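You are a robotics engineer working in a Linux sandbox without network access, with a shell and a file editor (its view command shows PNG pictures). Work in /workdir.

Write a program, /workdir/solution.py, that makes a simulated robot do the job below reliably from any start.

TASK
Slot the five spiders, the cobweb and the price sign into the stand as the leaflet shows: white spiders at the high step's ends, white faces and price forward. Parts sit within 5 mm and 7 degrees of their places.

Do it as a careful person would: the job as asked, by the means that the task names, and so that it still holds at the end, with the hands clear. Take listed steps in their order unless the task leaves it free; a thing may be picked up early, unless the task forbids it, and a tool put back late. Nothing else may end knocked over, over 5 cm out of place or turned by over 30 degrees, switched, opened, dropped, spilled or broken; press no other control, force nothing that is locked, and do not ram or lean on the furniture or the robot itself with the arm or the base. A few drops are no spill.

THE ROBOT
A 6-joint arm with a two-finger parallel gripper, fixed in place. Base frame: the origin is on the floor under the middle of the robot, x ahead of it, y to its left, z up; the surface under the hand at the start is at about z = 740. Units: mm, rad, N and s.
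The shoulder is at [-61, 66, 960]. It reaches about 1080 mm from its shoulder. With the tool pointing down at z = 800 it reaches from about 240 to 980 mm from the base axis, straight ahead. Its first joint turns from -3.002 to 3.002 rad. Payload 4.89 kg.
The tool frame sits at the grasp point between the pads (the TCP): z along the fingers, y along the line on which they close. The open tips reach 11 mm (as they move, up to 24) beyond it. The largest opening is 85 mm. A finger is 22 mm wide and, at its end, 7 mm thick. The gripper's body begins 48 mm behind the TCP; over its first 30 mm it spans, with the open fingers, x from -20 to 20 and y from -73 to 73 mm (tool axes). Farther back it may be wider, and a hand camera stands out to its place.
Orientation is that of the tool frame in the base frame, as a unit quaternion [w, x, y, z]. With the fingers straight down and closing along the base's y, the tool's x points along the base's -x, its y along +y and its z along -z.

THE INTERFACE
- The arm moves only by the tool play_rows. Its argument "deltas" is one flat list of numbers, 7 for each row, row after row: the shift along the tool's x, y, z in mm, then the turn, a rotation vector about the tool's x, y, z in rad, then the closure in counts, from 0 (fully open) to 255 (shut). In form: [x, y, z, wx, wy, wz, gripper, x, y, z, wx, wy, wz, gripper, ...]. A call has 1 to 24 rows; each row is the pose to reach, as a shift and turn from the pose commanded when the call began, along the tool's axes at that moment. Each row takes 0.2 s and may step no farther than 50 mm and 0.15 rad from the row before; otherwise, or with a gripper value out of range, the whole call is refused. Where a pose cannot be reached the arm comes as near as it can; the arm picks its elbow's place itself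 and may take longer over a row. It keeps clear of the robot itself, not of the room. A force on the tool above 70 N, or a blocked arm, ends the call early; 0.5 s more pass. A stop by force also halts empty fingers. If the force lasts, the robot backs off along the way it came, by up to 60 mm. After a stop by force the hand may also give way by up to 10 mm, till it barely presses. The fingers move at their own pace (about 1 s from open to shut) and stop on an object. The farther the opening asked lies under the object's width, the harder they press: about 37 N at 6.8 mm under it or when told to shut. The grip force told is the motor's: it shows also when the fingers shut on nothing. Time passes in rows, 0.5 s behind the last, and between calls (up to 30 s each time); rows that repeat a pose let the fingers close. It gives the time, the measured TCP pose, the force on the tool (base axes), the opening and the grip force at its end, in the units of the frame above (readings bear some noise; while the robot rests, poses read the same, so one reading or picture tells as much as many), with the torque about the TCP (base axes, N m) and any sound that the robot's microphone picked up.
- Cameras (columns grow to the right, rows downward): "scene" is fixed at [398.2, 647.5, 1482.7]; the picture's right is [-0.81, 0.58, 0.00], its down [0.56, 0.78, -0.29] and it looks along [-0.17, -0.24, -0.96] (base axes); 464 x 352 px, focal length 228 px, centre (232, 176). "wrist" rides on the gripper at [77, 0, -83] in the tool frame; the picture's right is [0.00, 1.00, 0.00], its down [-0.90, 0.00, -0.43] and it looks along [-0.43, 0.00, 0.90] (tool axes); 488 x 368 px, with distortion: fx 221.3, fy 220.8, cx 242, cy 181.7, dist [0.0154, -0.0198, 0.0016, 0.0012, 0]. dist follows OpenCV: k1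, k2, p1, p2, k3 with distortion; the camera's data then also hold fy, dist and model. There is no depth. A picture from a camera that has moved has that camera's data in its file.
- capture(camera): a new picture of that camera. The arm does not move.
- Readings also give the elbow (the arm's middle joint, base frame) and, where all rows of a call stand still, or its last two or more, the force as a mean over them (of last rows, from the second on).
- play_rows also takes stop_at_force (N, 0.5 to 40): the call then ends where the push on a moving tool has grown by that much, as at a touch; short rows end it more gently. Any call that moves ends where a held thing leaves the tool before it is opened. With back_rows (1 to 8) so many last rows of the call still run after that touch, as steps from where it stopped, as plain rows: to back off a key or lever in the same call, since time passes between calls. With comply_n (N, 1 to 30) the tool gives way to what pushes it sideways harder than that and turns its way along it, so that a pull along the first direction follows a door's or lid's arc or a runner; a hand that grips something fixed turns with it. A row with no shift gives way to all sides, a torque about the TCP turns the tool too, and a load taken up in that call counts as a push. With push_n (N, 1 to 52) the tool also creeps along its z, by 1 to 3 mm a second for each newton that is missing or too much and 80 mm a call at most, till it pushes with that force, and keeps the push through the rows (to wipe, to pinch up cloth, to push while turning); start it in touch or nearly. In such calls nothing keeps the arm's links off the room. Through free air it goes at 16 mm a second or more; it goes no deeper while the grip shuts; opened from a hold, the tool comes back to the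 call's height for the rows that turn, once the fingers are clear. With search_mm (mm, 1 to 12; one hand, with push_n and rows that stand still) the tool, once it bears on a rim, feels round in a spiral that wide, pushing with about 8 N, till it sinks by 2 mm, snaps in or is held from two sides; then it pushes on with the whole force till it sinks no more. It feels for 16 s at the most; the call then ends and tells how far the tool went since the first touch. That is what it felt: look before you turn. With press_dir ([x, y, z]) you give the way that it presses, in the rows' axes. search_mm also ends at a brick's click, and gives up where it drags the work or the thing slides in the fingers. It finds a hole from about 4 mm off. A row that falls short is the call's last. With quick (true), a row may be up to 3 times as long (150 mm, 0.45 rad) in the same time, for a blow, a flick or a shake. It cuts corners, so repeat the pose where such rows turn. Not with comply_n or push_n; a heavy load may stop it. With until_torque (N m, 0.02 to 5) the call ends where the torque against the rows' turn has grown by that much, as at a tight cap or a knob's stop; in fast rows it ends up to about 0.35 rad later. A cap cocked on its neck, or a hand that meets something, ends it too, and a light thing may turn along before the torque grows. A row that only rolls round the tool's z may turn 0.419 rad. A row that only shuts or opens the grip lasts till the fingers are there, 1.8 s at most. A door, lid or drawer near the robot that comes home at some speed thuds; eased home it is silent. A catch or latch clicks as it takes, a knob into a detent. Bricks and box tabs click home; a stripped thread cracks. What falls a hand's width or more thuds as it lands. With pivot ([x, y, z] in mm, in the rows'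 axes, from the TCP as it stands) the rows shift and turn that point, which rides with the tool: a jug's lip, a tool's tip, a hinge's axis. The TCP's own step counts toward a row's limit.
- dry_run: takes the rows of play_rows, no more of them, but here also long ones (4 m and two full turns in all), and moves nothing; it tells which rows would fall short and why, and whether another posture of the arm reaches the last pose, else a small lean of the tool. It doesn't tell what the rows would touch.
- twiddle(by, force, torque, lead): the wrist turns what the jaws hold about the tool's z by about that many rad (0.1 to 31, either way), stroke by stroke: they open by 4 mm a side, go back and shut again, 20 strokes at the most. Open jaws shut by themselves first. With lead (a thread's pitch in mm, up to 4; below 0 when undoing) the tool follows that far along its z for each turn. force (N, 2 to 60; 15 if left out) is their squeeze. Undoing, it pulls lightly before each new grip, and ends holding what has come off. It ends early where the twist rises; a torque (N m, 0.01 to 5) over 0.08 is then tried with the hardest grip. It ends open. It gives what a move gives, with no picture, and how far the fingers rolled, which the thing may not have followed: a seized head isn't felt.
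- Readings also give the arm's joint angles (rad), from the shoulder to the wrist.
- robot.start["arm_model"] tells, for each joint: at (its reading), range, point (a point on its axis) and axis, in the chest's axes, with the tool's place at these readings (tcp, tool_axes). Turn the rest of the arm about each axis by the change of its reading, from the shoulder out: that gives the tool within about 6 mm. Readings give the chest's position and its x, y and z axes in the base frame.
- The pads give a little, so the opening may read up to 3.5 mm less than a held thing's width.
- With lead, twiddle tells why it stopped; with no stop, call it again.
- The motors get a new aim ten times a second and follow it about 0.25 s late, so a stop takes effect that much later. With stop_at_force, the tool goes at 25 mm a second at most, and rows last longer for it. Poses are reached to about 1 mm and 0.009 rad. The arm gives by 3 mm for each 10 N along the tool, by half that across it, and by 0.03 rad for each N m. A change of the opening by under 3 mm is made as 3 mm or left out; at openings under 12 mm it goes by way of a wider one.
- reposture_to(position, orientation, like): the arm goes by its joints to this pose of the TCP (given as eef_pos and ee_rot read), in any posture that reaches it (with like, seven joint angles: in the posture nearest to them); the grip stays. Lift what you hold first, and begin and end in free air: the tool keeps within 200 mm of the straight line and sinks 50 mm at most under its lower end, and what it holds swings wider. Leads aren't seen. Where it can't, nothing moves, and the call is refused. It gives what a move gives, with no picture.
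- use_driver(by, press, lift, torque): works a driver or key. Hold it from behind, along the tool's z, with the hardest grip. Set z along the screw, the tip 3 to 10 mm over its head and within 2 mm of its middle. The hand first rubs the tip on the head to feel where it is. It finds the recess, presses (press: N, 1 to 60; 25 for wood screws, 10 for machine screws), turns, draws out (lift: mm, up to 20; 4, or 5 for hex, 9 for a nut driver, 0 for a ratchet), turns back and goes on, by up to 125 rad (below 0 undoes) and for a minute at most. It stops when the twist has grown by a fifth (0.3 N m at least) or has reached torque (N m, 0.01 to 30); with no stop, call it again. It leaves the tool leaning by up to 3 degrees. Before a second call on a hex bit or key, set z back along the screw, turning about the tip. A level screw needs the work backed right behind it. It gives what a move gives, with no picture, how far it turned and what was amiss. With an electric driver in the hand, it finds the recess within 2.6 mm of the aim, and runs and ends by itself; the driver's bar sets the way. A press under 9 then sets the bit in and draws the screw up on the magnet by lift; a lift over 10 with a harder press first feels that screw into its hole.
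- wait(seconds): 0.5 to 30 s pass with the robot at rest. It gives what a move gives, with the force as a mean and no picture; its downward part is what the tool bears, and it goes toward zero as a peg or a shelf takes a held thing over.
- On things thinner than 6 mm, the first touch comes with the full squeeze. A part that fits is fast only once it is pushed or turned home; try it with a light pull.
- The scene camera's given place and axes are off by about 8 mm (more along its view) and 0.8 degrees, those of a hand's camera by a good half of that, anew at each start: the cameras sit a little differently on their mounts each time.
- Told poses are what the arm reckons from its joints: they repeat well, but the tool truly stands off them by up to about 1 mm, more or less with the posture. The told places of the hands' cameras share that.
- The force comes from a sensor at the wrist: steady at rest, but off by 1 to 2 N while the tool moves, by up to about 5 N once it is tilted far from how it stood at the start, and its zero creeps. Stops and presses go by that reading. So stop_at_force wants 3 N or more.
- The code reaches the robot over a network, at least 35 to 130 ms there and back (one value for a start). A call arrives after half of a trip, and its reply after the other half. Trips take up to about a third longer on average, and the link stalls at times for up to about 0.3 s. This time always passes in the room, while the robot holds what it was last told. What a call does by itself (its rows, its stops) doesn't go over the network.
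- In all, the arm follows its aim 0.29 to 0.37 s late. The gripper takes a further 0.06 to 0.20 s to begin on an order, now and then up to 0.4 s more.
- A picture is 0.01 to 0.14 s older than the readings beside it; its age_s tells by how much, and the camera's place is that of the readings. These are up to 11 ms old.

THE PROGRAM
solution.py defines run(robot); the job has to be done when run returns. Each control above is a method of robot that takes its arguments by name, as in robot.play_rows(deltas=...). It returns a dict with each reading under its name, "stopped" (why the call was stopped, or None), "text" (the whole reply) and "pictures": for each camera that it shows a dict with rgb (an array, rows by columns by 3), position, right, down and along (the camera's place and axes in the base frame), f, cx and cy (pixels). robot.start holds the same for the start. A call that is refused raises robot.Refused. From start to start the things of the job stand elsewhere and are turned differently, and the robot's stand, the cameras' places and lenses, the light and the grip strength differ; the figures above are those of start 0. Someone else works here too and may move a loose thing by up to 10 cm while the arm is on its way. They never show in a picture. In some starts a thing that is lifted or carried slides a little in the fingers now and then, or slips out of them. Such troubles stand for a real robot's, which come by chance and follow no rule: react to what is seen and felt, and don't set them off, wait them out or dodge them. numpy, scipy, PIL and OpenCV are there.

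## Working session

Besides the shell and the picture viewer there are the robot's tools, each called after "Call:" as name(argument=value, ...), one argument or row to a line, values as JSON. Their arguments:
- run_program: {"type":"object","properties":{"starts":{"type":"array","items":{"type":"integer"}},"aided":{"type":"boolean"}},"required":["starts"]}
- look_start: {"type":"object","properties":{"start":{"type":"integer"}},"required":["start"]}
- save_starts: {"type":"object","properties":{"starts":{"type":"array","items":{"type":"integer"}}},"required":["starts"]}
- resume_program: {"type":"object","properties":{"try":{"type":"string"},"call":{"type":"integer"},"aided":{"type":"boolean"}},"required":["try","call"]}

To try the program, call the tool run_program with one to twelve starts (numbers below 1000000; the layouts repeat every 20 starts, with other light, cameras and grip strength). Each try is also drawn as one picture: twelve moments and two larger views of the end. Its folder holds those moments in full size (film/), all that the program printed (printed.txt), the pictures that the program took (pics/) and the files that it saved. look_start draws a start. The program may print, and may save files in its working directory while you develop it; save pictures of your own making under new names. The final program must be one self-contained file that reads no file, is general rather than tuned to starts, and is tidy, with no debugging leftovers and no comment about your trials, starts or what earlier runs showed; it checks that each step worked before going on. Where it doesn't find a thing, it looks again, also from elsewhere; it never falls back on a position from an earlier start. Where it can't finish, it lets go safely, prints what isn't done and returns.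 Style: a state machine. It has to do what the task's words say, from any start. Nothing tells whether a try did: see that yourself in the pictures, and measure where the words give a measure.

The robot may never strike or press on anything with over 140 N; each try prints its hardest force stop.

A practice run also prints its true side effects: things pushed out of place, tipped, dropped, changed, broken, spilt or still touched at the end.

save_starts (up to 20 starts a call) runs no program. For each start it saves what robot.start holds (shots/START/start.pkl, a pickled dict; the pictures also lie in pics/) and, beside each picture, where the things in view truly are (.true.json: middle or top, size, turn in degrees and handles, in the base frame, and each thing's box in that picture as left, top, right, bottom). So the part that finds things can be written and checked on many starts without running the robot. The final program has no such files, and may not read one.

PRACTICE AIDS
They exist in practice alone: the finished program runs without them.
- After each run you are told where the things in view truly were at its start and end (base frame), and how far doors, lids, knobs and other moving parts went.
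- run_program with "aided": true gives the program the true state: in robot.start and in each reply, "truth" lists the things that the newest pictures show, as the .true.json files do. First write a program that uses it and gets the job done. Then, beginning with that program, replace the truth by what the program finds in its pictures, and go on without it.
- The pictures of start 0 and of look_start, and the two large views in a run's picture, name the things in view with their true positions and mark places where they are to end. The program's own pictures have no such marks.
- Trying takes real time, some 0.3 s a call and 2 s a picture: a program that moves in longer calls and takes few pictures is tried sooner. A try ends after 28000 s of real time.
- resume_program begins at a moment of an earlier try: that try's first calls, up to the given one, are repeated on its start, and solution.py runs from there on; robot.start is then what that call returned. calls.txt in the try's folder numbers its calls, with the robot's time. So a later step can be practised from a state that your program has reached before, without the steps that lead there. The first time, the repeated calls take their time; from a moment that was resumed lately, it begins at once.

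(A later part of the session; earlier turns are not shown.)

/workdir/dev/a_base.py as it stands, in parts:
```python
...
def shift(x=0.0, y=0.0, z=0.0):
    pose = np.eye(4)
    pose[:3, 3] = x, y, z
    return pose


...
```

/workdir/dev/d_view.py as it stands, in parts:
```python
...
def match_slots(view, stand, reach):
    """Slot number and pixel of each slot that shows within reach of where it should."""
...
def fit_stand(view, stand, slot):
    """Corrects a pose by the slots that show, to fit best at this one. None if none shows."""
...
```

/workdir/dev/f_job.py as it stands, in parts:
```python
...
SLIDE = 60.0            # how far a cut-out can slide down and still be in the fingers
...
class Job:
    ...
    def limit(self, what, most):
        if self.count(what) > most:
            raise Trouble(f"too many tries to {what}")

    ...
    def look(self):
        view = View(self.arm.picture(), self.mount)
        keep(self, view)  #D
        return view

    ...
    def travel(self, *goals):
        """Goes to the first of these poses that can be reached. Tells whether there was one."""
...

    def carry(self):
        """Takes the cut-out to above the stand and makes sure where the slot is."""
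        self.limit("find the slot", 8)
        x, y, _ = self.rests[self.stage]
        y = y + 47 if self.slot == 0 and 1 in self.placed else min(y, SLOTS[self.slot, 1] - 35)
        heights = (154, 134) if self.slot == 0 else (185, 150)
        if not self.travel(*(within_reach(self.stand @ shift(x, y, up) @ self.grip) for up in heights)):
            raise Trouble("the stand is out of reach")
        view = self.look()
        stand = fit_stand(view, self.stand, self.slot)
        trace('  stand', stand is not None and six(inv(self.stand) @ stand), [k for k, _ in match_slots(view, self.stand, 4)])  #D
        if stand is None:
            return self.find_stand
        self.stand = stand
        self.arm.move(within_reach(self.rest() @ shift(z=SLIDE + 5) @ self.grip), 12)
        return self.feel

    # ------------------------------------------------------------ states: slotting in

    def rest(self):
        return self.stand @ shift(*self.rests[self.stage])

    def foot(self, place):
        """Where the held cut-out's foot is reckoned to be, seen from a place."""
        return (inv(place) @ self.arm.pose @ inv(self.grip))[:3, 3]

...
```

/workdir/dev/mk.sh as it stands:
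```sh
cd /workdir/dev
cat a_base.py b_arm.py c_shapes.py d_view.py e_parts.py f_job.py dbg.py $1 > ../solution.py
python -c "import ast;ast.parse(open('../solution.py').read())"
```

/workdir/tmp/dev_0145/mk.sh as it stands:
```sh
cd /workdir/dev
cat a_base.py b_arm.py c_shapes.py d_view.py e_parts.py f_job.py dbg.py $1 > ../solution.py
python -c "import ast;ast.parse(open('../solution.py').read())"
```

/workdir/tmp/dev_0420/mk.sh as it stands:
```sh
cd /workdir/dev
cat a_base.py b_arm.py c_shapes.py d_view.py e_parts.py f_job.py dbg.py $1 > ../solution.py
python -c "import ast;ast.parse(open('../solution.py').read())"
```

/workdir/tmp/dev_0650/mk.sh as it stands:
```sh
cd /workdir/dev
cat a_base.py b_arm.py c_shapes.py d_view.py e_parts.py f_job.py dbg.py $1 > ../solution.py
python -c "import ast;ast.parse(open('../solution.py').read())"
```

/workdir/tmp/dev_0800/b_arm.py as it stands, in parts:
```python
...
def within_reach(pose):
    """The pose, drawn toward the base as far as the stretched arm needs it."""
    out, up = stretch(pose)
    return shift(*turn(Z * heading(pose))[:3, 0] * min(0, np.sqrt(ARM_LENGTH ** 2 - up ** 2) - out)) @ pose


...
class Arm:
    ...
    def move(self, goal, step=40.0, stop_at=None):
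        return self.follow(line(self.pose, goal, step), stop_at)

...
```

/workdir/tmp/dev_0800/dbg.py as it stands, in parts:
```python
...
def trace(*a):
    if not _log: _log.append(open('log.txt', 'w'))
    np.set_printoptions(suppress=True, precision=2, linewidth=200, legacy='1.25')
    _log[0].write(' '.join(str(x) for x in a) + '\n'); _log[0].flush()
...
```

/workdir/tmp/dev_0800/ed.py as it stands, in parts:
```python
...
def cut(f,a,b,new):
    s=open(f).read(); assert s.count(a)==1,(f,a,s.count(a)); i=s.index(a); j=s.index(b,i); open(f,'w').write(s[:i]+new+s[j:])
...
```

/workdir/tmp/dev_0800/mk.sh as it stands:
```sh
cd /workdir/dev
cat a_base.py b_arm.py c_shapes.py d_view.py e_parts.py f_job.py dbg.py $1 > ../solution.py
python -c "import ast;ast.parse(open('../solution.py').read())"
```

```bash
cd /workdir/dev; cat d_view.py; sed -n '/chose brown spider \[605/,$p' ../runs/060_start1042/log.txt | head -50 | cut -c1-220
```

```text
# ---------------------------------------------------------------- pictures


def ramp(value, low, high):
    return np.clip((value - low) / (high - low), 0, 1).astype(np.float32)


class View:
    """One picture with its camera. mount is how the camera sits off its told place."""

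    def __init__(self, picture, mount=np.eye(4)):
        axes = np.column_stack([picture[key] for key in ("right", "down", "along")])
        self.told = shift(*picture["position"]) @ turn(Rotation.from_matrix(axes).as_rotvec())
        self.mount = mount
        self.focal = np.array([picture["f"], picture.get("fy", picture["f"])])
        self.centre = np.array([picture["cx"], picture["cy"]])
        self.dist = np.array(picture.get("dist", np.zeros(5)), float)
        rgb = picture["rgb"].astype(np.float32) + 8
        chroma = np.log(rgb / rgb[..., 1:2])
        grey = (np.abs(chroma).max(2) < 0.2) & (rgb[..., 1] > 60) & (rgb.max(2) < 255)
        self.rgb = rgb / np.exp(np.median(chroma[grey], 0)) if grey.any() else rgb
        soft = cv2.GaussianBlur(self.rgb, (0, 0), 0.7)
        self.light = soft[..., 1]
        self.red, self.blue = np.log(soft[..., 0] / self.light), np.log(soft[..., 2] / self.light)
        self.purple = ramp(np.minimum(2 * self.red, self.blue), 0.15, 0.35)
        self.marks = self.slot_marks()

    @property
    def pose(self):
        return self.told @ self.mount

    def project(self, points):
        local = apply(inv(self.pose), points)
        flat = np.clip(local[..., :2] / np.maximum(local[..., 2:], 1.0), -2, 2)
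        x, y = flat[..., 0], flat[..., 1]
        r = x * x + y * y
        k1, k2, p1, p2, k3 = self.dist
        gain = 1 + r * (k1 + r * (k2 + r * k3))
        bent = np.stack([x * gain + 2 * p1 * x * y + p2 * (r + 2 * x * x),
                         y * gain + 2 * p2 * x * y + p1 * (r + 2 * y * y)], -1)
        return bent * self.focal + self.centre

    def rays(self, pixels):
        flat = ((np.reshape(pixels, (-1, 1, 2)) - self.centre) / self.focal).astype(float)
        flat = cv2.undistortPoints(flat, np.eye(3), self.dist).reshape(-1, 2)
        return np.column_stack([flat, np.ones(len(flat))]) @ self.pose[:3, :3].T

    def on_level(self, pixels, height):
        eye, rays = self.pose[:3, 3], self.rays(pixels)
        return eye + rays * ((height - eye[2]) / rays[:, 2:])

    def sample(self, layer, points):
        """A layer's values where these points show; 0 outside the picture."""
        u, v = np.moveaxis(self.project(points), -1, 0)
        return map_coordinates(layer, [v, u], order=1)

    def slot_marks(self):
        """Pixels and darkness of each dark mark that lies within purple."""
        blue = self.rgb[..., 2]
        dark = 1 - blue / cv2.morphologyEx(blue, cv2.MORPH_CLOSE, np.ones((13, 13)))
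        count, labels, stats, _ = cv2.connectedComponentsWithStats(np.uint8(dark > 0.3))
        marks = []
        for label in range(1, count):
            left, top, width, height, area = stats[label]
            box = np.s_[top - 4:top + height + 4, left - 4:left + width + 4]
            if not 10 <= area <= 900 or labels[box].shape != (height + 8, width + 8):
                continue
            mark = np.uint8(labels[box] == label)
            near, far = (cv2.dilate(mark, np.ones((size, size))) > 0 for size in (3, 7))
            if (self.purple[box][far & ~near] > 0.35).mean() > 0.95:
                v, u = np.nonzero(near)
                marks.append((np.column_stack([u + left - 4, v + top - 4]),
                              np.maximum(dark[box][near] - 0.08, 0)))
        return marks

    def measure_mark(self, mark, height):
        """Middle, direction and length of a mark on a level."""
        pixels, darkness = mark
        points = self.on_level(pixels, height)
        weights = darkness * apply(inv(self.pose), points)[:, 2] ** 3
        middle = np.average(points, 0, weights)
        spread, axes = np.linalg.eigh(np.cov(points[:, :2].T, aweights=weights, ddof=0))
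        length = np.sqrt(12 * (spread[1] - spread[0]) + 9)
        return middle, np.arctan2(axes[1, 1], axes[0, 1]), length


# ---------------------------------------------------------------- finding the stand


def step_points(inset, spacing):
    """Points on the steps' tops."""
    return np.array([[x, y, z] for front, back, z in STEPS
                     for x in np.linspace(inset - HALF_LENGTH, HALF_LENGTH - inset, spacing)
                     for y in np.linspace(front + inset, back - inset, 5)])


def stand_agreement(view, stand):
    """Purple on the steps' tops counts for a pose, anything grey there against it."""
    grey = ramp(view.light, 60, 90) * ramp(np.abs(view.blue), 0.25, 0.15)
    return view.sample(view.purple - 2 * grey, apply(stand, step_points(4, 30))).mean()


def match_slots(view, stand, reach):
    """Slot number and pixel of each slot that shows within reach of where it should."""
    places, matches = apply(stand, MARKS), []
    for mark in view.marks:
        slot = np.linalg.norm(view.project(places) - mark[0].mean(0), axis=1).argmin()
        middle, direction, length = view.measure_mark(mark, places[slot, 2])
        if (np.linalg.norm(middle - places[slot]) < reach and abs(length - SLOT_LENGTHS[slot]) < 3
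                and abs(np.sin(direction - yaw_of(stand))) < 0.15):
            matches.append((slot, view.project(middle)))
    return matches


def guess_stand(view, table):
    """Tries each mark as each slot, and gives the pose that explains the picture best."""
    best, best_score = None, 0.25
    for mark in view.marks:
        for slot, length in zip(SLOTS, SLOT_LENGTHS):
            middle, direction, seen = view.measure_mark(mark, table + slot[2])
            for yaw in (direction, direction + np.pi) if abs(seen - length) < 4 else ():
                stand = upright(*middle, yaw) @ shift(*-slot)
                score = stand_agreement(view, stand)
                if score > 0.2:
                    score += 0.1 * (len(match_slots(view, stand, 10)) - 1)
                if score > best_score:
                    best, best_score = stand, score
    return best


def edge_turn(view, stand):
    """How far the steps' long outer edges are turned against a pose; None if too little shows."""
    xs, ys = np.meshgrid(np.arange(-190, 191, 5.0), np.arange(-8, 8.1, 0.5), indexing="ij")
    slopes = []
    for edge, outward, height in ((STEPS[0][0], -1, STEPS[0][2]), (STEPS[1][1], 1, STEPS[1][2])):
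        points = apply(stand, np.stack([xs, edge + outward * ys, 0 * xs + height], -1))
        purple, light = view.sample(view.purple, points), view.sample(view.light, points)
        good = (purple[:, :4].min(1) > 0.9) & (purple[:, -4:].max(1) < 0.1) & (light[:, -1] > 0)
        if good.sum() > 20:
            slopes.append(siegelslopes(outward * purple[good].sum(1) / 2, xs[good, 0])[0])
    return np.mean(slopes) if slopes else None


def fit_stand(view, stand, slot):
    """Corrects a pose by the slots that show, to fit best at this one. None if none shows."""
    matches = match_slots(view, stand, 6)
    if not matches:
        return None
    slots = MARKS[[number for number, _ in matches]]
    seen = np.array([view.on_level(pixel, stand[2, 3] + SLOTS[number, 2])[0] for number, pixel in matches])
    if np.ptp(slots[:, 0]) > 90:
        twist = np.polyfit(slots[:, 0], (apply(inv(stand), seen) - slots)[:, 1], 1)[0]
    else:
        twist = edge_turn(view, stand) or 0.0
    stand = stand @ turn(Z * twist)
    weights = 1 / (40 + np.linalg.norm(slots - SLOTS[slot], axis=1))
    return shift(*np.average(seen - apply(stand, slots), 0, weights)) @ stand


def spot_stand(view):
    """Roughly where the largest purple patch of a picture lies; None if there is none."""
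    count, labels, stats, _ = cv2.connectedComponentsWithStats(
        cv2.morphologyEx(np.uint8(view.purple > 0.5), cv2.MORPH_CLOSE, np.ones((7, 7))))
    if count < 2:
        return None
    v, u = np.nonzero(labels == 1 + stats[1:, 4].argmax())
    points = view.on_level(np.column_stack([u, v]), TABLE + 45)
    middle, size, _ = cv2.minAreaRect(np.float32(points[:, :2]))
    return np.r_[middle, TABLE] if 150 < max(size) < 550 else None


def spot_cloth(view, table):
    """Points within the orange shirts that a picture shows. One with many creases is taken for a heap."""
    cloth = cv2.morphologyEx(np.uint8(view.red > 0.55), cv2.MORPH_CLOSE, np.ones((3, 3)))
    count, shirts = cv2.connectedComponents(cv2.morphologyEx(cloth, cv2.MORPH_OPEN, np.ones((17, 17))))
    creases = np.hypot(*np.gradient(np.log(cv2.GaussianBlur(view.rgb[..., 0], (0, 0), 1))))
    points = [np.zeros((0, 3))]
    for shirt in (shirts == number for number in range(1, count)):
        base = view.on_level(10 * np.argwhere(shirt[::10, ::10].T), table + 45) - Z * 20
        layers = ((1, 0), (0.85, 30), (0.65, 60), (0.35, 85)) if np.median(creases[shirt]) > 0.019 else [(1, 0)]
        points += [base * share + base.mean(0) * (1 - share) + Z * height for share, height in layers]
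    return np.vstack(points)


def calibrate(views, stand):
    """Fits the camera's mount and the stand's pose to slots seen from many sides.

    Gives both, or None if the pictures do not agree.
    """
    values = np.r_[np.zeros(6), stand[:3, 3], yaw_of(stand)]

    def unpack(values):
        for view in views:
            view.mount = shift(*values[:3]) @ turn(values[3:6])
        return views[0].mount, upright(*values[6:])

    def errors(values):
        places = apply(unpack(values)[1], MARKS)
        misses = [view.project(places[slot]) - pixel for view, slot, pixel in seen]
        return np.r_[np.ravel(misses), values[:3] / 30, values[3:6] * 10, (values[8] - TABLE) / 30]

    for reach in (20, 5, 2):
        stand = unpack(values)[1]
        seen = [(view, *match) for view in views for match in match_slots(view, stand, reach)]
        values = least_squares(errors, values, loss="soft_l1", f_scale=0.3, x_scale="jac").x
    trace('cal', len(views), len(seen), np.std(errors(values)).round(2), values.tolist())  #D
    agreed = len({id(view) for view, _, _ in seen}) == len(views) > 3 and len(seen) > 2.4 * len(views)
    return unpack(values) if agreed else None


  chose brown spider [605.04 315.15] [105. -59.  19.] [-27.   0.  56.] [180.  -0.   0.] roll [-2.05 -1.82 -1.78]
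> sight 5 t 446.7 call 240
  [v033]
  sight 0.94 [-0.29  0.93 -0.    0.02  0.   -0.62] 
> grasp 5 t 454.3 call 244
  hold 2.8 23.2 [-0.   -0.06  0.    0.06  0.    0.03] [-0.19 -2.76 -0.1 ]
> draw_out 5 t 465.7 call 249
  pull -0.3 0.0
> carry 5 t 468.7 call 251
  [v034]
  stand False []
> find_stand 5 t 477.2 call 256
  [v035]
> carry 5 t 483.4 call 261
  [v036]
  stand False []
> find_stand 5 t 489.5 call 265
  [v037]
> carry 5 t 495.8 call 270
  [v038]
  stand False []
> find_stand 5 t 501.8 call 274
  [v039]
> carry 5 t 508.0 call 279
  [v040]
  stand False []
> find_stand 5 t 514.0 call 283
TROUBLE find_stand too many tries to find the stand
> back_off 5 t 514.0 call 283
> carry 5 t 516.1 call 285
  [v041]
  stand False []
> find_stand 5 t 519.5 call 289
  [v042]
> carry 5 t 526.1 call 294
  [v043]
  stand False []
> find_stand 5 t 532.3 call 298
  [v044]
> carry 5 t 538.6 call 303
  [v045]
  stand False []
> find_stand 5 t 544.9 call 307
  [v046]
> carry 5 t 551.1 call 312
  [v047]
  stand False []
> find_stand 5 t 557.4 call 316
TROUBLE find_stand too many tries to find the stand
> back_off 5 t 557.4 call 316
```

```bash
cd /workdir/dev; cat load.py dbg.py | head -100; cat /workdir/tmp/show.py; ls ../runs/060_start1042 | head -20; ls ../runs/060_start1042/pics | sed -n 30,42p
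```

```text
import pickle,time,sys,json,glob
exec(''.join(open(f).read() for f in ['a_base.py','b_arm.py','c_shapes.py','d_view.py','e_parts.py','f_job.py']))
trace=print
np.set_printoptions(suppress=True,precision=2,linewidth=200)
L=lambda s,n: pickle.load(open(f'../runs/009_start{s}/{n}.pkl','rb'))
KIND={'brown display spider':'brown spider','white display spider':'white spider','cobweb cutout':'cobweb','price sign':'price sign'}
def tpose(t,z=753): return upright(*t['centre'][:2], z, rad(t['yaw']))
def six(r): return np.r_[r[:3, 3], np.degrees(Rotation.from_matrix(r[:3, :3]).as_rotvec())]
def rect(v,P,xr=(-75,75),zr=(-5,110),res=0.25,y=-1.5):
    xs,zs=np.meshgrid(np.arange(*xr,res),np.arange(zr[1],zr[0],-res))
    uv=v.project(apply(P,np.stack([xs,0*xs+y,zs],-1))).astype(np.float32)
    return cv2.remap(np.clip(v.rgb-8,0,255).astype(np.uint8),uv[...,0],uv[...,1],cv2.INTER_CUBIC)
def overlay(im,shape,xr=(-75,75),zr=(-5,110),res=0.25):
    im=np.ascontiguousarray(im); cs,_=cv2.findContours(shape.mask,cv2.RETR_LIST,cv2.CHAIN_APPROX_NONE)
    for c in cs:
        p=c[:,0]/4+[shape.LEFT,shape.BOTTOM]; q=np.column_stack([(p[:,0]-xr[0])/res,(zr[1]-p[:,1])/res])
        cv2.polylines(im,[np.int32(np.round(q))],True,(0,255,255),1)
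    return im


import pickle
_log = []
_n = [0]
def trace(*a):
    if not _log: _log.append(open('log.txt', 'w'))
    np.set_printoptions(suppress=True, precision=2, linewidth=200, legacy='1.25')
    _log[0].write(' '.join(str(x) for x in a) + '\n'); _log[0].flush()
def six(r): return np.r_[r[:3, 3], np.degrees(Rotation.from_matrix(r[:3, :3]).as_rotvec())]
_T = {}
def picture(self):
    self.follow([self.pose])
    r = self.robot.capture(camera="wrist"); _T['pic'] = r['pictures']['wrist']; _T['truth'] = r.get('truth')
    return _T['pic']
Arm.picture = picture
def keep(job, view):
    _n[0] += 1
    d = dict(pic=_T['pic'], truth=_T['truth'], mount=job.mount, stand=job.stand, tool=job.arm.pose, grip=job.grip, slot=job.slot, placed=dict(job.placed), kind=job.part and job.part.kind, part=job.part and job.part.pose, holding=job.arm.holding, loose=[(p.kind, p.pose) for p in job.loose])
    pickle.dump(d, open('v%03d.pkl' % _n[0], 'wb')); trace('  [v%03d]' % _n[0])
_KIND = {'brown display spider': 'brown spider', 'white display spider': 'white spider', 'cobweb cutout': 'cobweb', 'price sign': 'price sign'}
def truth(job, kind, pose, fresh=False):
    c = [t for t in _T.get('truth') or [] if _KIND.get(t['name']) == kind]
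    if not c: return ''
    mid = pose @ shift(z=SHAPES[kind].height / 2 + 0.5)
    t = min(c, key=lambda t: np.linalg.norm(t['centre'] - mid[:3, 3]))
    return 'T %s yaw %.1f tilt %s h %s' % (apply(inv(mid), t['centre']).round(1), np.degrees(wrap(rad(t['yaw']) - yaw_of(pose))), t['tilt'], t['foot_top_z'][1] - t['foot_top_z'][0])


import base64
def snap(job, state):
    d = {k: v for k, v in job.__dict__.items() if k not in ('robot', 'arm')}
    def plain(v):
        if isinstance(v, Part): return ('PART', id(v), dict((k, x) for k, x in v.__dict__.items() if k != 'shape'))
        if isinstance(v, list): return [plain(x) for x in v]
        return v
    d = {k: plain(v) for k, v in d.items()}
    pickle.dump((d, state.__name__, job.arm.jaws), open('s%03d.pkl' % _calls[0], 'wb'))
    trace('>', state.__name__, job.slot, 't', job.arm.reading['clock'], 'call', _calls[0])
_calls = [0]
class _Counting:
    def __init__(self, robot): self.r = robot
    def __getattr__(self, name):
        v = getattr(self.r, name)
        if name in ('play_rows', 'dry_run', 'capture', 'wait', 'reposture_to'):
            def f(**k):
                _calls[0] += 1
                return v(**k)
            return f
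        return v
_RESUME = None
def run(robot):
    job = Job(_Counting(robot))
    if _RESUME:
        _calls[0] = _RESUME[0]
        d, name, job.arm.jaws = pickle.loads(base64.b64decode(_RESUME[1]))
        made = {}
        def live(v):
            if isinstance(v, tuple) and len(v) == 3 and isinstance(v[0], str) and v[0] == 'PART':
                if v[1] not in made:
                    made[v[1]] = Part(v[2]['kind'], v[2]['pose']); made[v[1]].__dict__.update(v[2])
                return made[v[1]]
            if isinstance(v, list): return [live(x) for x in v]
            return v
        job.arm.shut = job.arm.jaws == SHUT
        job.__dict__.update({k: live(v) for k, v in d.items()})
        job.visits = Counter(job.visits)
        job.arm.reading = robot.wait(seconds=0.5) if 'eef_pos' not in robot.start else robot.start
        _T['state'] = getattr(job, name); job.run()
    else:
        job.run()
import sys,pickle,cv2,numpy as np
def load(f): return pickle.load(open(f,'rb'))
def mont(files,out,scale=2,cols=2):
    ims=[]
    for f in files:
        im=load(f)['pic']['rgb'][:,:,::-1] if f.endswith('pkl') else cv2.imread(f)
        im=cv2.resize(im,None,fx=scale,fy=scale,interpolation=cv2.INTER_CUBIC); cv2.putText(im,f.split('/')[-1],(5,20),0,0.6,(0,255,255),1); ims.append(im)
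    H=max(i.shape[0] for i in ims); W=max(i.shape[1] for i in ims)
    ims=[cv2.copyMakeBorder(i,0,H-i.shape[0],0,W-i.shape[1],0) for i in ims]
    while len(ims)%cols: ims.append(np.zeros_like(ims[0]))
    cv2.imwrite(out,np.vstack([np.hstack(ims[i:i+cols]) for i in range(0,len(ims),cols)]))
if __name__=='__main__': mont(sys.argv[4:],sys.argv[1],float(sys.argv[2]),int(sys.argv[3]))
calls.txt
film
film.png
log.txt
pics
printed.txt
s000.pkl
s005.pkl
s026.pkl
s046.pkl
s049.pkl
s053.pkl
s057.pkl
s059.pkl
s065.pkl
s069.pkl
s074.pkl
s076.pkl
s080.pkl
s083.pkl
070_wrist.png
083_wrist.json
083_wrist.png
090_wrist.json
090_wrist.png
103_wrist.json
103_wrist.png
112_wrist.json
112_wrist.png
126_wrist.json
126_wrist.png
132_wrist.json
132_wrist.png
```

```bash
cd /workdir/runs; python ../tmp/show.py /workdir/tmp/a.png 1.6 2 060_start1042/v034.pkl 060_start1042/v035.pkl 060_start1045/v034.pkl 060_start1045/v035.pkl; grep -n "v03[3-6]" -A1 060_start1045/log.txt | cut -c1-150
```

```text
155:  [v033]
156-  sight 0.96 [-0.03 -0.07 -0.    0.03  0.   -0.3 ] 
--
164:  [v034]
165-  stand False []
--
167:  [v035]
168-> carry 5 t 465.9 call 270
169:  [v036]
170-  stand False []
```

View /workdir/tmp/a.png

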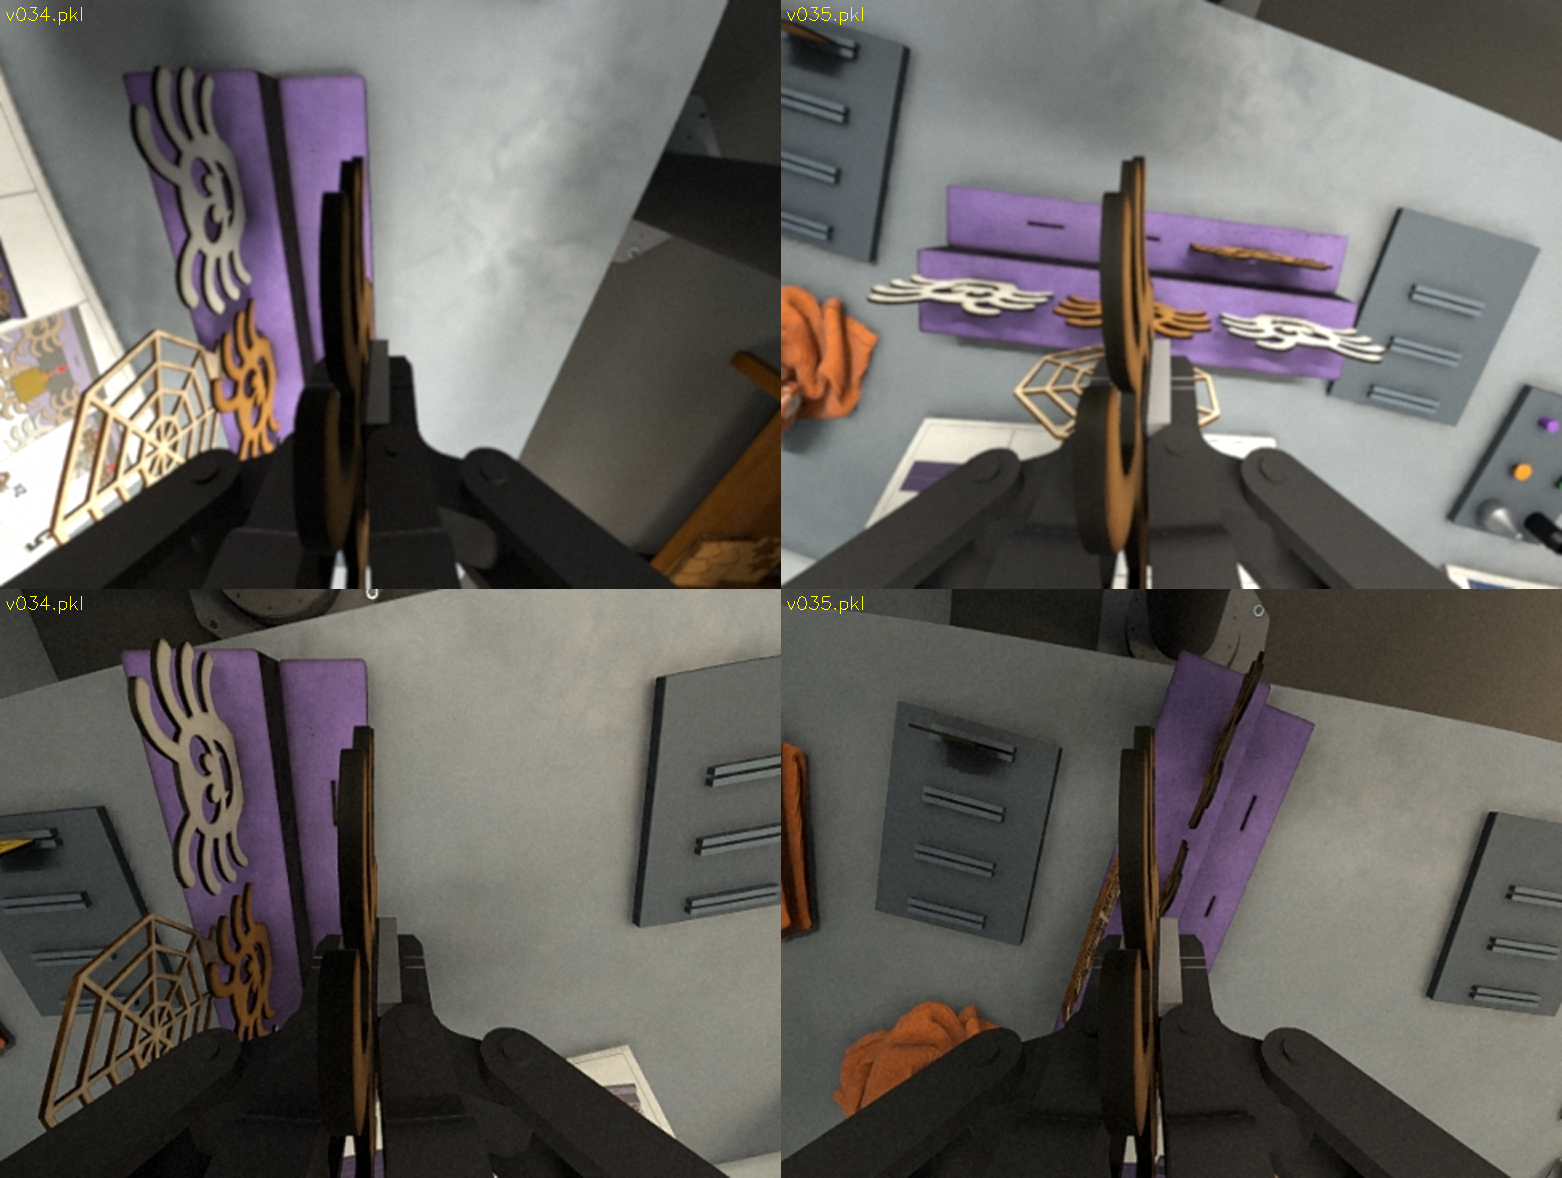

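```bash
cd /workdir/runs; grep -l "stand False" 0[3-6]*/log.txt | tr '\n' ' '; echo; for f in $(grep -l "stand False" 0[4-6]*/log.txt); do echo $f $(grep -B2 "stand False" $f | grep "> carry" | awk '{print $3}' | tr '\n' ' '); done; cd ../dev; cat a_base.py b_arm.py c_shapes.py
```

```text
032_start20/log.txt 032_start23/log.txt 055_start208/log.txt 060_start1042/log.txt 060_start1045/log.txt 
055_start208/log.txt 0
060_start1042/log.txt 5 5 5 5 5 5 5 5 5 5 5 5 5 5 5 5
060_start1045/log.txt 5 5 5 5 5 5 5 5 5 5 5 5 5 5 5
"""Slots five spiders, a cobweb and a price sign into a stepped stand, in the leaflet's order.

Lengths are in mm, angles in rad, poses are 4x4 matrices in the base frame. The stand and the
cut-outs share one convention: x to the right seen from the front, y to the back, z up.
"""
from collections import Counter
from contextlib import suppress
from functools import lru_cache
from itertools import chain, islice, product
from operator import itemgetter

import cv2
import numpy as np
from scipy.ndimage import grey_closing, map_coordinates, maximum_filter1d, uniform_filter, uniform_filter1d
from scipy.optimize import least_squares, minimize
from scipy.spatial.distance import cdist
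from scipy.spatial.transform import Rotation
from scipy.stats import siegelslopes

# ---------------------------------------------------------------- geometry

X, Y, Z = np.eye(3)
inv = np.linalg.inv
rad = np.radians
RANK, SCORE = itemgetter(0), itemgetter(1)


def shift(x=0.0, y=0.0, z=0.0):
    pose = np.eye(4)
    pose[:3, 3] = x, y, z
    return pose


def turn(vector):
    pose = np.eye(4)
    pose[:3, :3] = cv2.Rodrigues(np.array(vector, float))[0]
    return pose


def upright(x, y, z, yaw):
    return shift(x, y, z) @ turn(Z * yaw)


def apply(pose, points):
    return np.asarray(points, float) @ pose[:3, :3].T + pose[:3, 3]


def gap(points, others):
    """How near two sets of points come, seen from above."""
    return cdist(points[:, :2], others[:, :2]).min()


def yaw_of(pose):
    return np.arctan2(-pose[0, 1], pose[1, 1])


def wrap(angle):
    return (angle + np.pi) % (2 * np.pi) - np.pi


def attitude(yaw, tilt=0.0, lean=0.0):
    """The tool pointing down, then tilted in the plane of its pads and leant across it."""
    return turn(Z * yaw) @ turn(X * lean) @ turn(Y * (np.pi - tilt))


def angles_of(pose):
    yaw, lean = yaw_of(pose), np.arcsin(pose[2, 1])
    along = attitude(yaw, 0, lean)[:3, :3].T @ pose[:3, 2]
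    return np.array([yaw, np.arctan2(-along[0], along[2]), lean])


# ---------------------------------------------------------------- the arm

TABLE = 740.0
TIPS = 24.0                         # shut finger tips beyond the TCP
SHOULDER = np.array([60.0, 0.0, 960.0])     # on the first joint's axis
UPPER_ARM, FOREARM = 425.0, 392.0
ARM_FOLDED, ARM_LENGTH = 165.0, 805.0
WRIST_BACK, WRIST_ASIDE, WRIST_AHEAD = 242.0, 134.0, 100.0
CAMERA = shift(77, 0, -83) @ turn(Y * -0.4446) @ turn(Z * np.pi / 2)
OPEN, AJAR, FREE, LOOSE, SHUT = 0, 180, 215, 238, 255
HAND = np.array([                   # boxes round the hand in the tool frame: middle, half size
    [0, 0, 5, 11, 20, 19], [0, 0, -30, 20, 55, 18], [0, 0, -65, 20, 70, 20],
    [0, 0, -114, 40, 45, 36], [70, 0, -85, 38, 18, 25], [0, 0, -225, 55, 55, 80]], float)
SLIM_HAND = np.vstack([[[0, 0, TIPS - (near + far) / 2, 11 if far < 50 else 20, half, (far - near) / 2]
                        for near, far, half in ((0, 18, 12), (18, 38, 19), (38, 49, 34), (49, 62, 46), (62, 76, 57))],
                       [0, 0, -70, 20, 67, 18], HAND[3:]])
WIDE_HAND = np.vstack([[0, 0, -8, 11, 48, 10], [0, 0, -35, 15, 70, 17], [0, 0, -65, 20, 73, 20], HAND[3:]])


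class Trouble(Exception):
    """A step could not be done. The text says why."""


class Dropped(Trouble):
    """The fingers lost what they held."""


def jaws_for(opening):
    return round(SHUT - 3 * opening)


def tips_at(opening):
    """How far the finger tips reach beyond the TCP at an opening."""
    return np.sqrt(57.5 ** 2 - (opening / 2 - 5.7) ** 2) - 33


def polar(position):
    x, y = position[:2] - SHOULDER[:2]
    return np.hypot(x, y), np.arctan2(y, x)


def heading(pose):
    """The first joint's angle at a tool pose."""
    radius, bearing = polar(apply(pose, -Z * WRIST_BACK))
    return bearing - np.arcsin(min(1.0, WRIST_ASIDE / radius))


def wrist_roll(pose):
    """The last joint's angle at a tool pose. It cannot pass through half a turn."""
    across = turn(Z * heading(pose))[:3, 1]
    return np.arctan2(across @ pose[:3, 0], across @ pose[:3, 1])


def stretch(pose):
    """From the shoulder to the fourth joint at a tool pose: how far out, and how far up."""
    outward, across = turn(Z * heading(pose))[:3, :2].T
    ahead = np.cross(pose[:3, 2], across)
    joint = apply(pose, -Z * WRIST_BACK) - WRIST_AHEAD * ahead / np.linalg.norm(ahead) - SHOULDER
    return joint @ outward, joint[2]


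def arm_clearance(pose, points):
    """How near the forearm and the wrist come to any of the points, at a tool pose."""
    outward, across = turn(Z * heading(pose))[:3, :2].T
    out, up = stretch(pose)
    span = min(np.hypot(out, up), ARM_LENGTH)
    rise = np.arctan2(up, out) + np.arccos(min(1, (UPPER_ARM ** 2 + span ** 2 - FOREARM ** 2) / (2 * UPPER_ARM * span)))
    elbow, fourth = SHOULDER + np.dot([UPPER_ARM * np.array([np.cos(rise), np.sin(rise)]), [out, up]], [outward, Z])
    middles = np.vstack([np.linspace(fourth, elbow, 10), fourth + across * WRIST_ASIDE, apply(pose, -Z * WRIST_BACK)])
    return (cdist(middles, points).min(1) - ([66] + [48] * 11)).min()


def within_reach(pose):
    """The pose, drawn toward the base as far as the stretched arm needs it."""
    out, up = stretch(pose)
    return shift(*turn(Z * heading(pose))[:3, 0] * min(0, np.sqrt(ARM_LENGTH ** 2 - up ** 2) - out)) @ pose


def leeway(pose):
    """Roughly how far the tool can go from a pose before a joint is at its end."""
    span = np.hypot(*stretch(pose))
    return min(span - ARM_FOLDED, ARM_LENGTH + 8 - span, 100 * (2.97 - abs(wrist_roll(pose))))


def line(start, goal, step, bow=0.0, hump=0.0):
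    """Poses from start to goal, turning the way round that the wrist allows.

    The way is straight, or bowed away from the base and humped upward by so much.
    """
    first, last = (np.r_[pose[:3, 3], angles_of(pose)] for pose in (start, goal))
    for values, pose in ((first, start), (last, goal)):
        values[3] = heading(pose) + wrap(values[3] - heading(pose))
    change = last - first
    length = np.linalg.norm(change[:3]) + 3 * (abs(bow) + hump)
    count = int(max(length / step, np.abs(change[3:]).sum() / 0.12)) + 1
    detour = apply(turn(Z * polar(first + change / 2)[1]), [bow, 0, hump])
    poses = []
    for share in np.arange(1, count + 1) / count:
        values = first + change * share
        poses.append(shift(*values[:3] + detour * np.sin(np.pi * share)) @ attitude(*values[3:]))
    return poses


def clearance(pose, boxes, points):
    """How near boxes that ride with the tool come to any of the points."""
    beyond = np.abs(apply(inv(pose), points)[:, None] - boxes[:, :3]) - boxes[:, 3:]
    return np.linalg.norm(np.maximum(beyond, 0), axis=2).min()


def lowest(pose, boxes):
    """How far down boxes that ride with the tool reach."""
    return (apply(pose, boxes[:, :3])[:, 2] - boxes[:, 3:] @ np.abs(pose[2, :3])).min()


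def looking(eye, target, yaw):
    """The tool pose that puts the hand camera at eye, facing target."""
    along = (target - eye) / np.linalg.norm(target - eye)
    right = turn(Z * yaw)[:3, 1]
    right = right - along * (right @ along)
    right /= np.linalg.norm(right)
    camera = shift(*eye)
    camera[:3, :3] = np.column_stack([right, np.cross(along, right), along])
    return camera @ inv(CAMERA)


class Arm:
    def __init__(self, robot):
        self.robot = robot
        self.reading = robot.start
        self.jaws, self.shut = OPEN, False

    @property
    def pose(self):
        w, x, y, z = self.reading["ee_rot"]
        return shift(*self.reading["eef_pos"]) @ turn(Rotation.from_quat([x, y, z, w]).as_rotvec())

    @property
    def force(self):
        return np.array(self.reading["wrist_force"])

    @property
    def holding(self):
        return self.jaws == SHUT and self.reading["finger_gap"] > 1.2

    def rows(self, poses):
        back, rows, before = inv(self.pose), [], np.zeros(3)
        for pose in poses:
            step = back @ pose
            vector = Rotation.from_matrix(step[:3, :3]).as_rotvec()
            if np.linalg.norm(vector - before) > np.pi:     # past half a turn: go on the same way round
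                vector *= 1 - 2 * np.pi / np.linalg.norm(vector)
            rows += [*step[:3, 3], *vector, self.jaws]
            before = vector
        return [float(value) for value in rows]

    def can_follow(self, path):
        sparse = [path[i] for i in np.unique(np.linspace(0, len(path) - 1, 24).astype(int))]
        try:
            reply = self.robot.dry_run(deltas=self.rows(sparse))
            if reply.get("would fall short"): trace('  dry', reply['text'].replace('\n', ' | ')[17:120], sparse[-1][:3, 3].round())  #D
            return not reply.get("would fall short")
        except self.robot.Refused:
            trace('  dry refused')  #D
            return False

    def follow(self, path, stop_at=None, **options):
        """Goes through these poses. Tells whether a touch of stop_at newtons ended it early."""
        if stop_at:
            options["stop_at_force"] = stop_at
        held = self.holding and self.shut
        self.shut = self.jaws == SHUT
        for part in np.array_split(path, -(-len(path) // 24)):
            try:
                self.reading = self.robot.play_rows(deltas=self.rows(part), **options)
            except self.robot.Refused as refusal:
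                raise Trouble(f"a move was refused: {refusal}")
            stopped = self.reading["stopped"]
            if (held and not self.holding) or "left the tool" in (stopped or ""):
                raise Dropped("it slipped out of the fingers")
            if stopped and stop_at and "as was asked" in stopped:
                return True
            if stopped or "out of reach" in self.reading["text"]:
                trace('  !!', self.reading['text'].replace('\n', ' | '))  #D
                raise Trouble(stopped or "the arm fell short")
        return False

    def move(self, goal, step=40.0, stop_at=None):
        return self.follow(line(self.pose, goal, step), stop_at)

    def rise(self, height, step=40.0):
        self.move(shift(z=height) @ self.pose, step)

    def set_jaws(self, jaws):
        self.jaws = jaws
        self.follow([self.pose])

    def load(self):
        """The upward force on the tool at rest, and the torque about the vertical."""
        self.follow([self.pose] * 3)
        return np.array([self.force[2], self.reading["torque"][2]])

    def picture(self):
        self.follow([self.pose])
        return self.robot.capture(camera="wrist")["pictures"]["wrist"]


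# ---------------------------------------------------------------- the things

STEPS = ((-70.0, -10.0, 19.0), (-10.0, 70.0, 64.0))     # front edge, back edge, height
HALF_LENGTH = 205.0
SLOTS = np.array([[0, 53.7, 64], [0, 13.7, 64], [-137.6, 13.7, 64], [137.6, 13.7, 64],
                  [-105, -42.2, 19], [105, -42.2, 19], [0, -42.2, 19]])
MARKS = SLOTS + [[-0.3, -0.1, 0], [0, 0, 0], [0.5, 0.1, 0], [0.4, 0.1, 0],      # where the slots look darkest
                 [-0.3, 0, 0], [0, 0.1, 0], [-0.1, -0.1, 0]]
SLOT_LENGTHS = np.array([37.0] * 6 + [24.5])
SLOT_DEPTH = 9.8
RAIL_DEPTH = 8.0
RAIL_FLOOR = 13.0       # how high above the table a cut-out stands on its board


class Shape:
    """A flat cut-out, drawn from the right half of its outline and of its holes.

    stroke is how wide its solid parts mostly are. But for its tab it looks the same when turned
    about the height hub by a whole turn over sides. waist is a width and its height, where it
    can be pinched by its edges, with the tool at any of the tilts (in degrees).
    """

    GRAIN = 4           # cells per mm
    LEFT, BOTTOM = -80, -10

    def __init__(self, half_outline, holes, stroke, hub, sides, waist, tilts):
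        self.stroke, self.hub, self.waist, self.tilts = stroke, hub, waist, tilts
        self.alike = [shift(z=hub) @ turn(Y * 2 * np.pi * side / sides) @ shift(z=-hub) for side in range(sides)]
        half = np.reshape(half_outline, (-1, 2)).astype(float)
        self.outline = np.vstack([half, half[::-1] * [-1, 1]])
        self.height, self.crown = half[:, 1].max(), half[-1, 1]
        self.mask = np.zeros((190 * self.GRAIN, 160 * self.GRAIN + 1), np.uint8)
        self.fill(self.outline, 1)
        for hole in holes:
            for side in (1, -1):
                self.fill(np.reshape(hole, (-1, 2)) * [side, 1], 0)

    def fill(self, polygon, value):
        corners = np.round((polygon - [self.LEFT, self.BOTTOM]) * self.GRAIN).astype(np.int32)
        cv2.fillPoly(self.mask, [corners], value)

    @lru_cache(maxsize=None)
    def template(self, across, up, blur, bottom=12):
        """Points on and round the face, from bottom up, and how much of the face each shows."""
        cover = cv2.GaussianBlur(np.float32(self.mask), (0, 0), blur * self.GRAIN / 2,
                                 sigmaY=blur * self.GRAIN)
        away = cv2.distanceTransform(1 - self.mask, cv2.DIST_L2, 3) / self.GRAIN
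        x, z = np.meshgrid(np.arange(-(75 // across) * across, 76, across), np.arange(bottom, 175, up))
        cells = np.int32((z - self.BOTTOM) * self.GRAIN), np.int32((x - self.LEFT) * self.GRAIN)
        near = away[cells] < 8
        return np.stack([x, 0 * x - 1.5, z], -1)[near], cover[cells][near]

    @lru_cache(maxsize=None)
    def rim(self, spacing):
        """Evenly spaced points along the outline."""
        loop = np.vstack([self.outline, self.outline[:1]])
        way = np.r_[0, np.cumsum(np.linalg.norm(np.diff(loop, axis=0), axis=1))]
        stops = np.arange(0, way[-1], spacing)
        return np.column_stack([np.interp(stops, way, loop[:, 0]), 0 * stops, np.interp(stops, way, loop[:, 1])])


def web_holes():
    """The cobweb's openings: four rings of them between eight spokes."""
    holes = []
    for angle in np.arange(-2, 3) * np.pi / 4:
        out, side = np.array([np.cos(angle), np.sin(angle)]), np.array([-np.sin(angle), np.cos(angle)])
        for inner, outer in ((4, 15), (18, 31), (34, 47), (50, 63.5)):
            holes.append([[0, 98.5] + out * r + side * sign * (r * np.tan(np.pi / 8) - 1.6)
                          for r, sign in ((inner, 1), (outer, 1), (outer, -1), (inner, -1))])
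    return holes


SPIDER = Shape(
    [17.7, 0, 17.7, 9.5, 22, 9.5, 30, 26, 33, 29, 37, 30.7, 42, 31, 48, 29.5, 53, 26, 57, 21.5,
     60, 20.3, 62.5, 22, 63, 25, 61, 29, 55, 35, 48, 38.5, 42, 39.5, 33, 38, 33, 46, 38, 49,
     45, 50, 52, 48.5, 57, 44.5, 60, 42, 63, 43, 64, 46, 62, 50.5, 56, 56, 47, 58.5, 39, 58,
     31, 55, 30, 63, 38, 68.5, 45, 70, 51, 68.5, 56, 65, 59, 64.3, 61.5, 66.5, 61.5, 70, 57, 75,
     51, 78, 45, 78.7, 36, 76.5, 26, 69.3, 20, 75.5, 23, 82, 28, 87, 34, 89, 39, 87.7, 42, 87.7,
     45, 90, 45, 93, 41, 96.5, 34, 98, 27, 96, 20, 90, 15, 83, 12.5, 78.5, 6, 79.5, 0, 80],
    [[2, 55, 5, 63, 13, 66, 20, 63, 24, 55, 21, 48, 15, 44, 13.5, 50, 9, 52.5, 4, 49],
     [0, 21.5, 9, 23, 16, 28, 19.5, 36.5, 0, 34]],
    stroke=30, hub=50, sides=1, waist=(66, 42.8), tilts=(45, 37, 53, 30, 60, -60, 120, -120, -135))
COBWEB = Shape([17.7, 0, 17.7, 9.8, 20, 10, 12, 19, 27.5, 32, 66.5, 71, 66.5, 126, 27.5, 165],
               web_holes(), stroke=8, hub=98.5, sides=8, waist=(40, 4),
               tilts=(60, -60, 72, -72, 90, -90, 105, -105, 120, -120, -135))
SIGN = Shape([11.5, 0, 11.5, 9, 23, 9, 27.2, 10.8, 29, 15, 29, 51, 27.2, 55.2, 23, 57], [],
             stroke=60, hub=33, sides=2, waist=(58, 35),
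             tilts=(45, 37, 53, 30, 60, -60, 72, -72, 90, -90, 120, -120, -135))
SHAPES = {"cobweb": COBWEB, "brown spider": SPIDER, "white spider": SPIDER, "price sign": SIGN}
```

```bash
cd /workdir/dev; cat > /tmp/e1.py <<'EOF'
from ed import *
cut(J, '''    def carry(self):''', '''    # ------------------------------------------------------------ states: slotting in''', '''    def carry(self):
        """Takes the cut-out to above the stand and makes sure where the slot is."""
        self.limit("find the slot", 8)
        (x, rest, _), slot = self.rests[self.stage], SLOTS[self.slot, 1]
        heights = (154, 134) if self.slot == 0 else (185, 150)
        for aside in (35, 55, 80):      # from too near its line, the cut-out may hide the slot
            y = slot + aside if self.slot == 0 and 1 in self.placed else min(rest, slot - aside)
            if self.travel(*(within_reach(self.stand @ shift(x, y, up) @ self.grip) for up in heights)):
                view = self.look()
                stand = fit_stand(view, self.stand, self.slot)
                trace('  stand', stand is not None and six(inv(self.stand) @ stand), [k for k, _ in match_slots(view, self.stand, 4)])  #D
                if stand is not None:
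                    self.stand = stand
                    self.arm.move(within_reach(self.rest() @ shift(z=SLIDE + 5) @ self.grip), 12)
                    return self.feel
        return self.find_stand

''')
EOF
cat ed.py; PYTHONPATH=. python /tmp/e1.py; grep -n "def carry" -A22 f_job.py; cat res.sh; sh res.sh 060_start1042 251
```

```text
def sub(f,a,b):
    s=open(f).read(); assert s.count(a)==1,(f,a,s.count(a)); open(f,'w').write(s.replace(a,b))
def cut(f,a,b,new):
    s=open(f).read(); assert s.count(a)==1,(f,a,s.count(a)); i=s.index(a); j=s.index(b,i); open(f,'w').write(s[:i]+new+s[j:])
J='f_job.py'
385:    def carry(self):
386-        """Takes the cut-out to above the stand and makes sure where the slot is."""
387-        self.limit("find the slot", 8)
388-        (x, rest, _), slot = self.rests[self.stage], SLOTS[self.slot, 1]
389-        heights = (154, 134) if self.slot == 0 else (185, 150)
390-        for aside in (35, 55, 80):      # from too near its line, the cut-out may hide the slot
391-            y = slot + aside if self.slot == 0 and 1 in self.placed else min(rest, slot - aside)
392-            if self.travel(*(within_reach(self.stand @ shift(x, y, up) @ self.grip) for up in heights)):
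393-                view = self.look()
394-                stand = fit_stand(view, self.stand, self.slot)
395-                trace('  stand', stand is not None and six(inv(self.stand) @ stand), [k for k, _ in match_slots(view, self.stand, 4)])  #D
396-                if stand is not None:
397-                    self.stand = stand
398-                    self.arm.move(within_reach(self.rest() @ shift(z=SLIDE + 5) @ self.grip), 12)
399-                    return self.feel
400-        return self.find_stand
401-
402-    # ------------------------------------------------------------ states: slotting in
403-
404-    def rest(self):
405-        return self.stand @ shift(*self.rests[self.stage])
406-
407-    def foot(self, place):
# usage: [STATE=name] res.sh run_folder call [extra files]
cd /workdir/dev
python -c "
import base64,sys,pickle
from collections import Counter
d,name,jaws=pickle.load(open('../runs/$1/s%03d.pkl' % int('$2'),'rb'))
if '$STATE': name='$STATE'; d['setbacks']=0
sys.stderr.write(name+'\n')
print('_RESUME = (%d, %r)' % (int('$2'), base64.b64encode(pickle.dumps((d,name,jaws))).decode()))" > /tmp/res.py
sh mk.sh "/tmp/res.py $3 $4"carry
```

Call:
resume_program(
  try="060_start1042",
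  call=251,
)

```text
start 1042: the program ran to its end; ended at 593 s after 79 calls; force stops 0; side effects: none; picture: runs/061_start1042/film.png
truly, at the start (base frame, mm): stepped display stand middle [395.0, 618.0, 772.0], turned -34.0 degrees; brown display spider middle [116.0, 786.0, 803.0], turned -42.0 degrees; brown display spider middle [605.0, 314.0, 803.0], turned -45.0 degrees; brown display spider middle [690.0, 399.0, 803.0], turned -45.0 degrees; white display spider middle [156.0, 831.0, 803.0], turned -42.0 degrees; white display spider middle [647.0, 357.0, 803.0], turned -45.0 degrees; cobweb cutout middle [194.0, 874.0, 836.0], turned -42.0 degrees; price sign middle [563.0, 272.0, 782.0], turned -45.0 degrees; spider and cobweb board middle [136.0, 809.0, 751.0], turned -42.0 degrees
truly, at the end (base frame, mm): stepped display stand middle [395.0, 618.0, 772.0], turned -34.0 degrees; brown display spider middle [404.0, 631.0, 844.0], turned -34.0 degrees; brown display spider middle [459.0, 524.0, 799.0], turned -35.0 degrees; brown display spider middle [285.0, 642.0, 799.0], turned -34.0 degrees; white display spider middle [289.0, 707.0, 844.0], turned -34.0 degrees; white display spider middle [517.0, 552.0, 844.0], turned -35.0 degrees; cobweb cutout middle [425.0, 663.0, 877.0], turned -34.0 degrees; price sign middle [371.0, 584.0, 778.0], turned -34.0 degrees; spider and cobweb board middle [136.0, 809.0, 751.0], turned -42.0 degrees; spider and price board middle [628.0, 337.0, 751.0], turned -45.0 degrees; spider leaflet middle [578.0, 843.0, 873.0], turned -31.0 degrees
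All seven cut-outs are in their slots.
```

```bash
cd /workdir/dev; grep -A8 "> carry" ../runs/061_start1042/log.txt | cut -c1-150 | head -30; sh mk.sh
```

```text
> carry 5 t 468.7 call 251
  [v001]
  stand False []
  [v002]
  stand [1.25 0.75 0.   0.   0.   0.  ] [5]
> feel 5 t 483.7 call 261
  [v003]
  feel early -0.1 band -0.05 tips [-0.26  0.   23.73] 
> regrip 5 t 492.8 call 265
--
> carry 6 t 547.4 call 302
  [v007]
  stand [-1.36 -0.64  0.    0.    0.    0.36] [6]
> feel 6 t 559.9 call 308
  [v008]
  feel early -0.11 band None tips [ 0.45  0.   14.53] 
> regrip 6 t 568.8 call 312
  hold 2.8 22.9 [ 0.    0.21  0.    0.04 -0.   -0.31] [-0.35 -0.72 -0.5 ]
> feel_again 6 t 575.2 call 316
```

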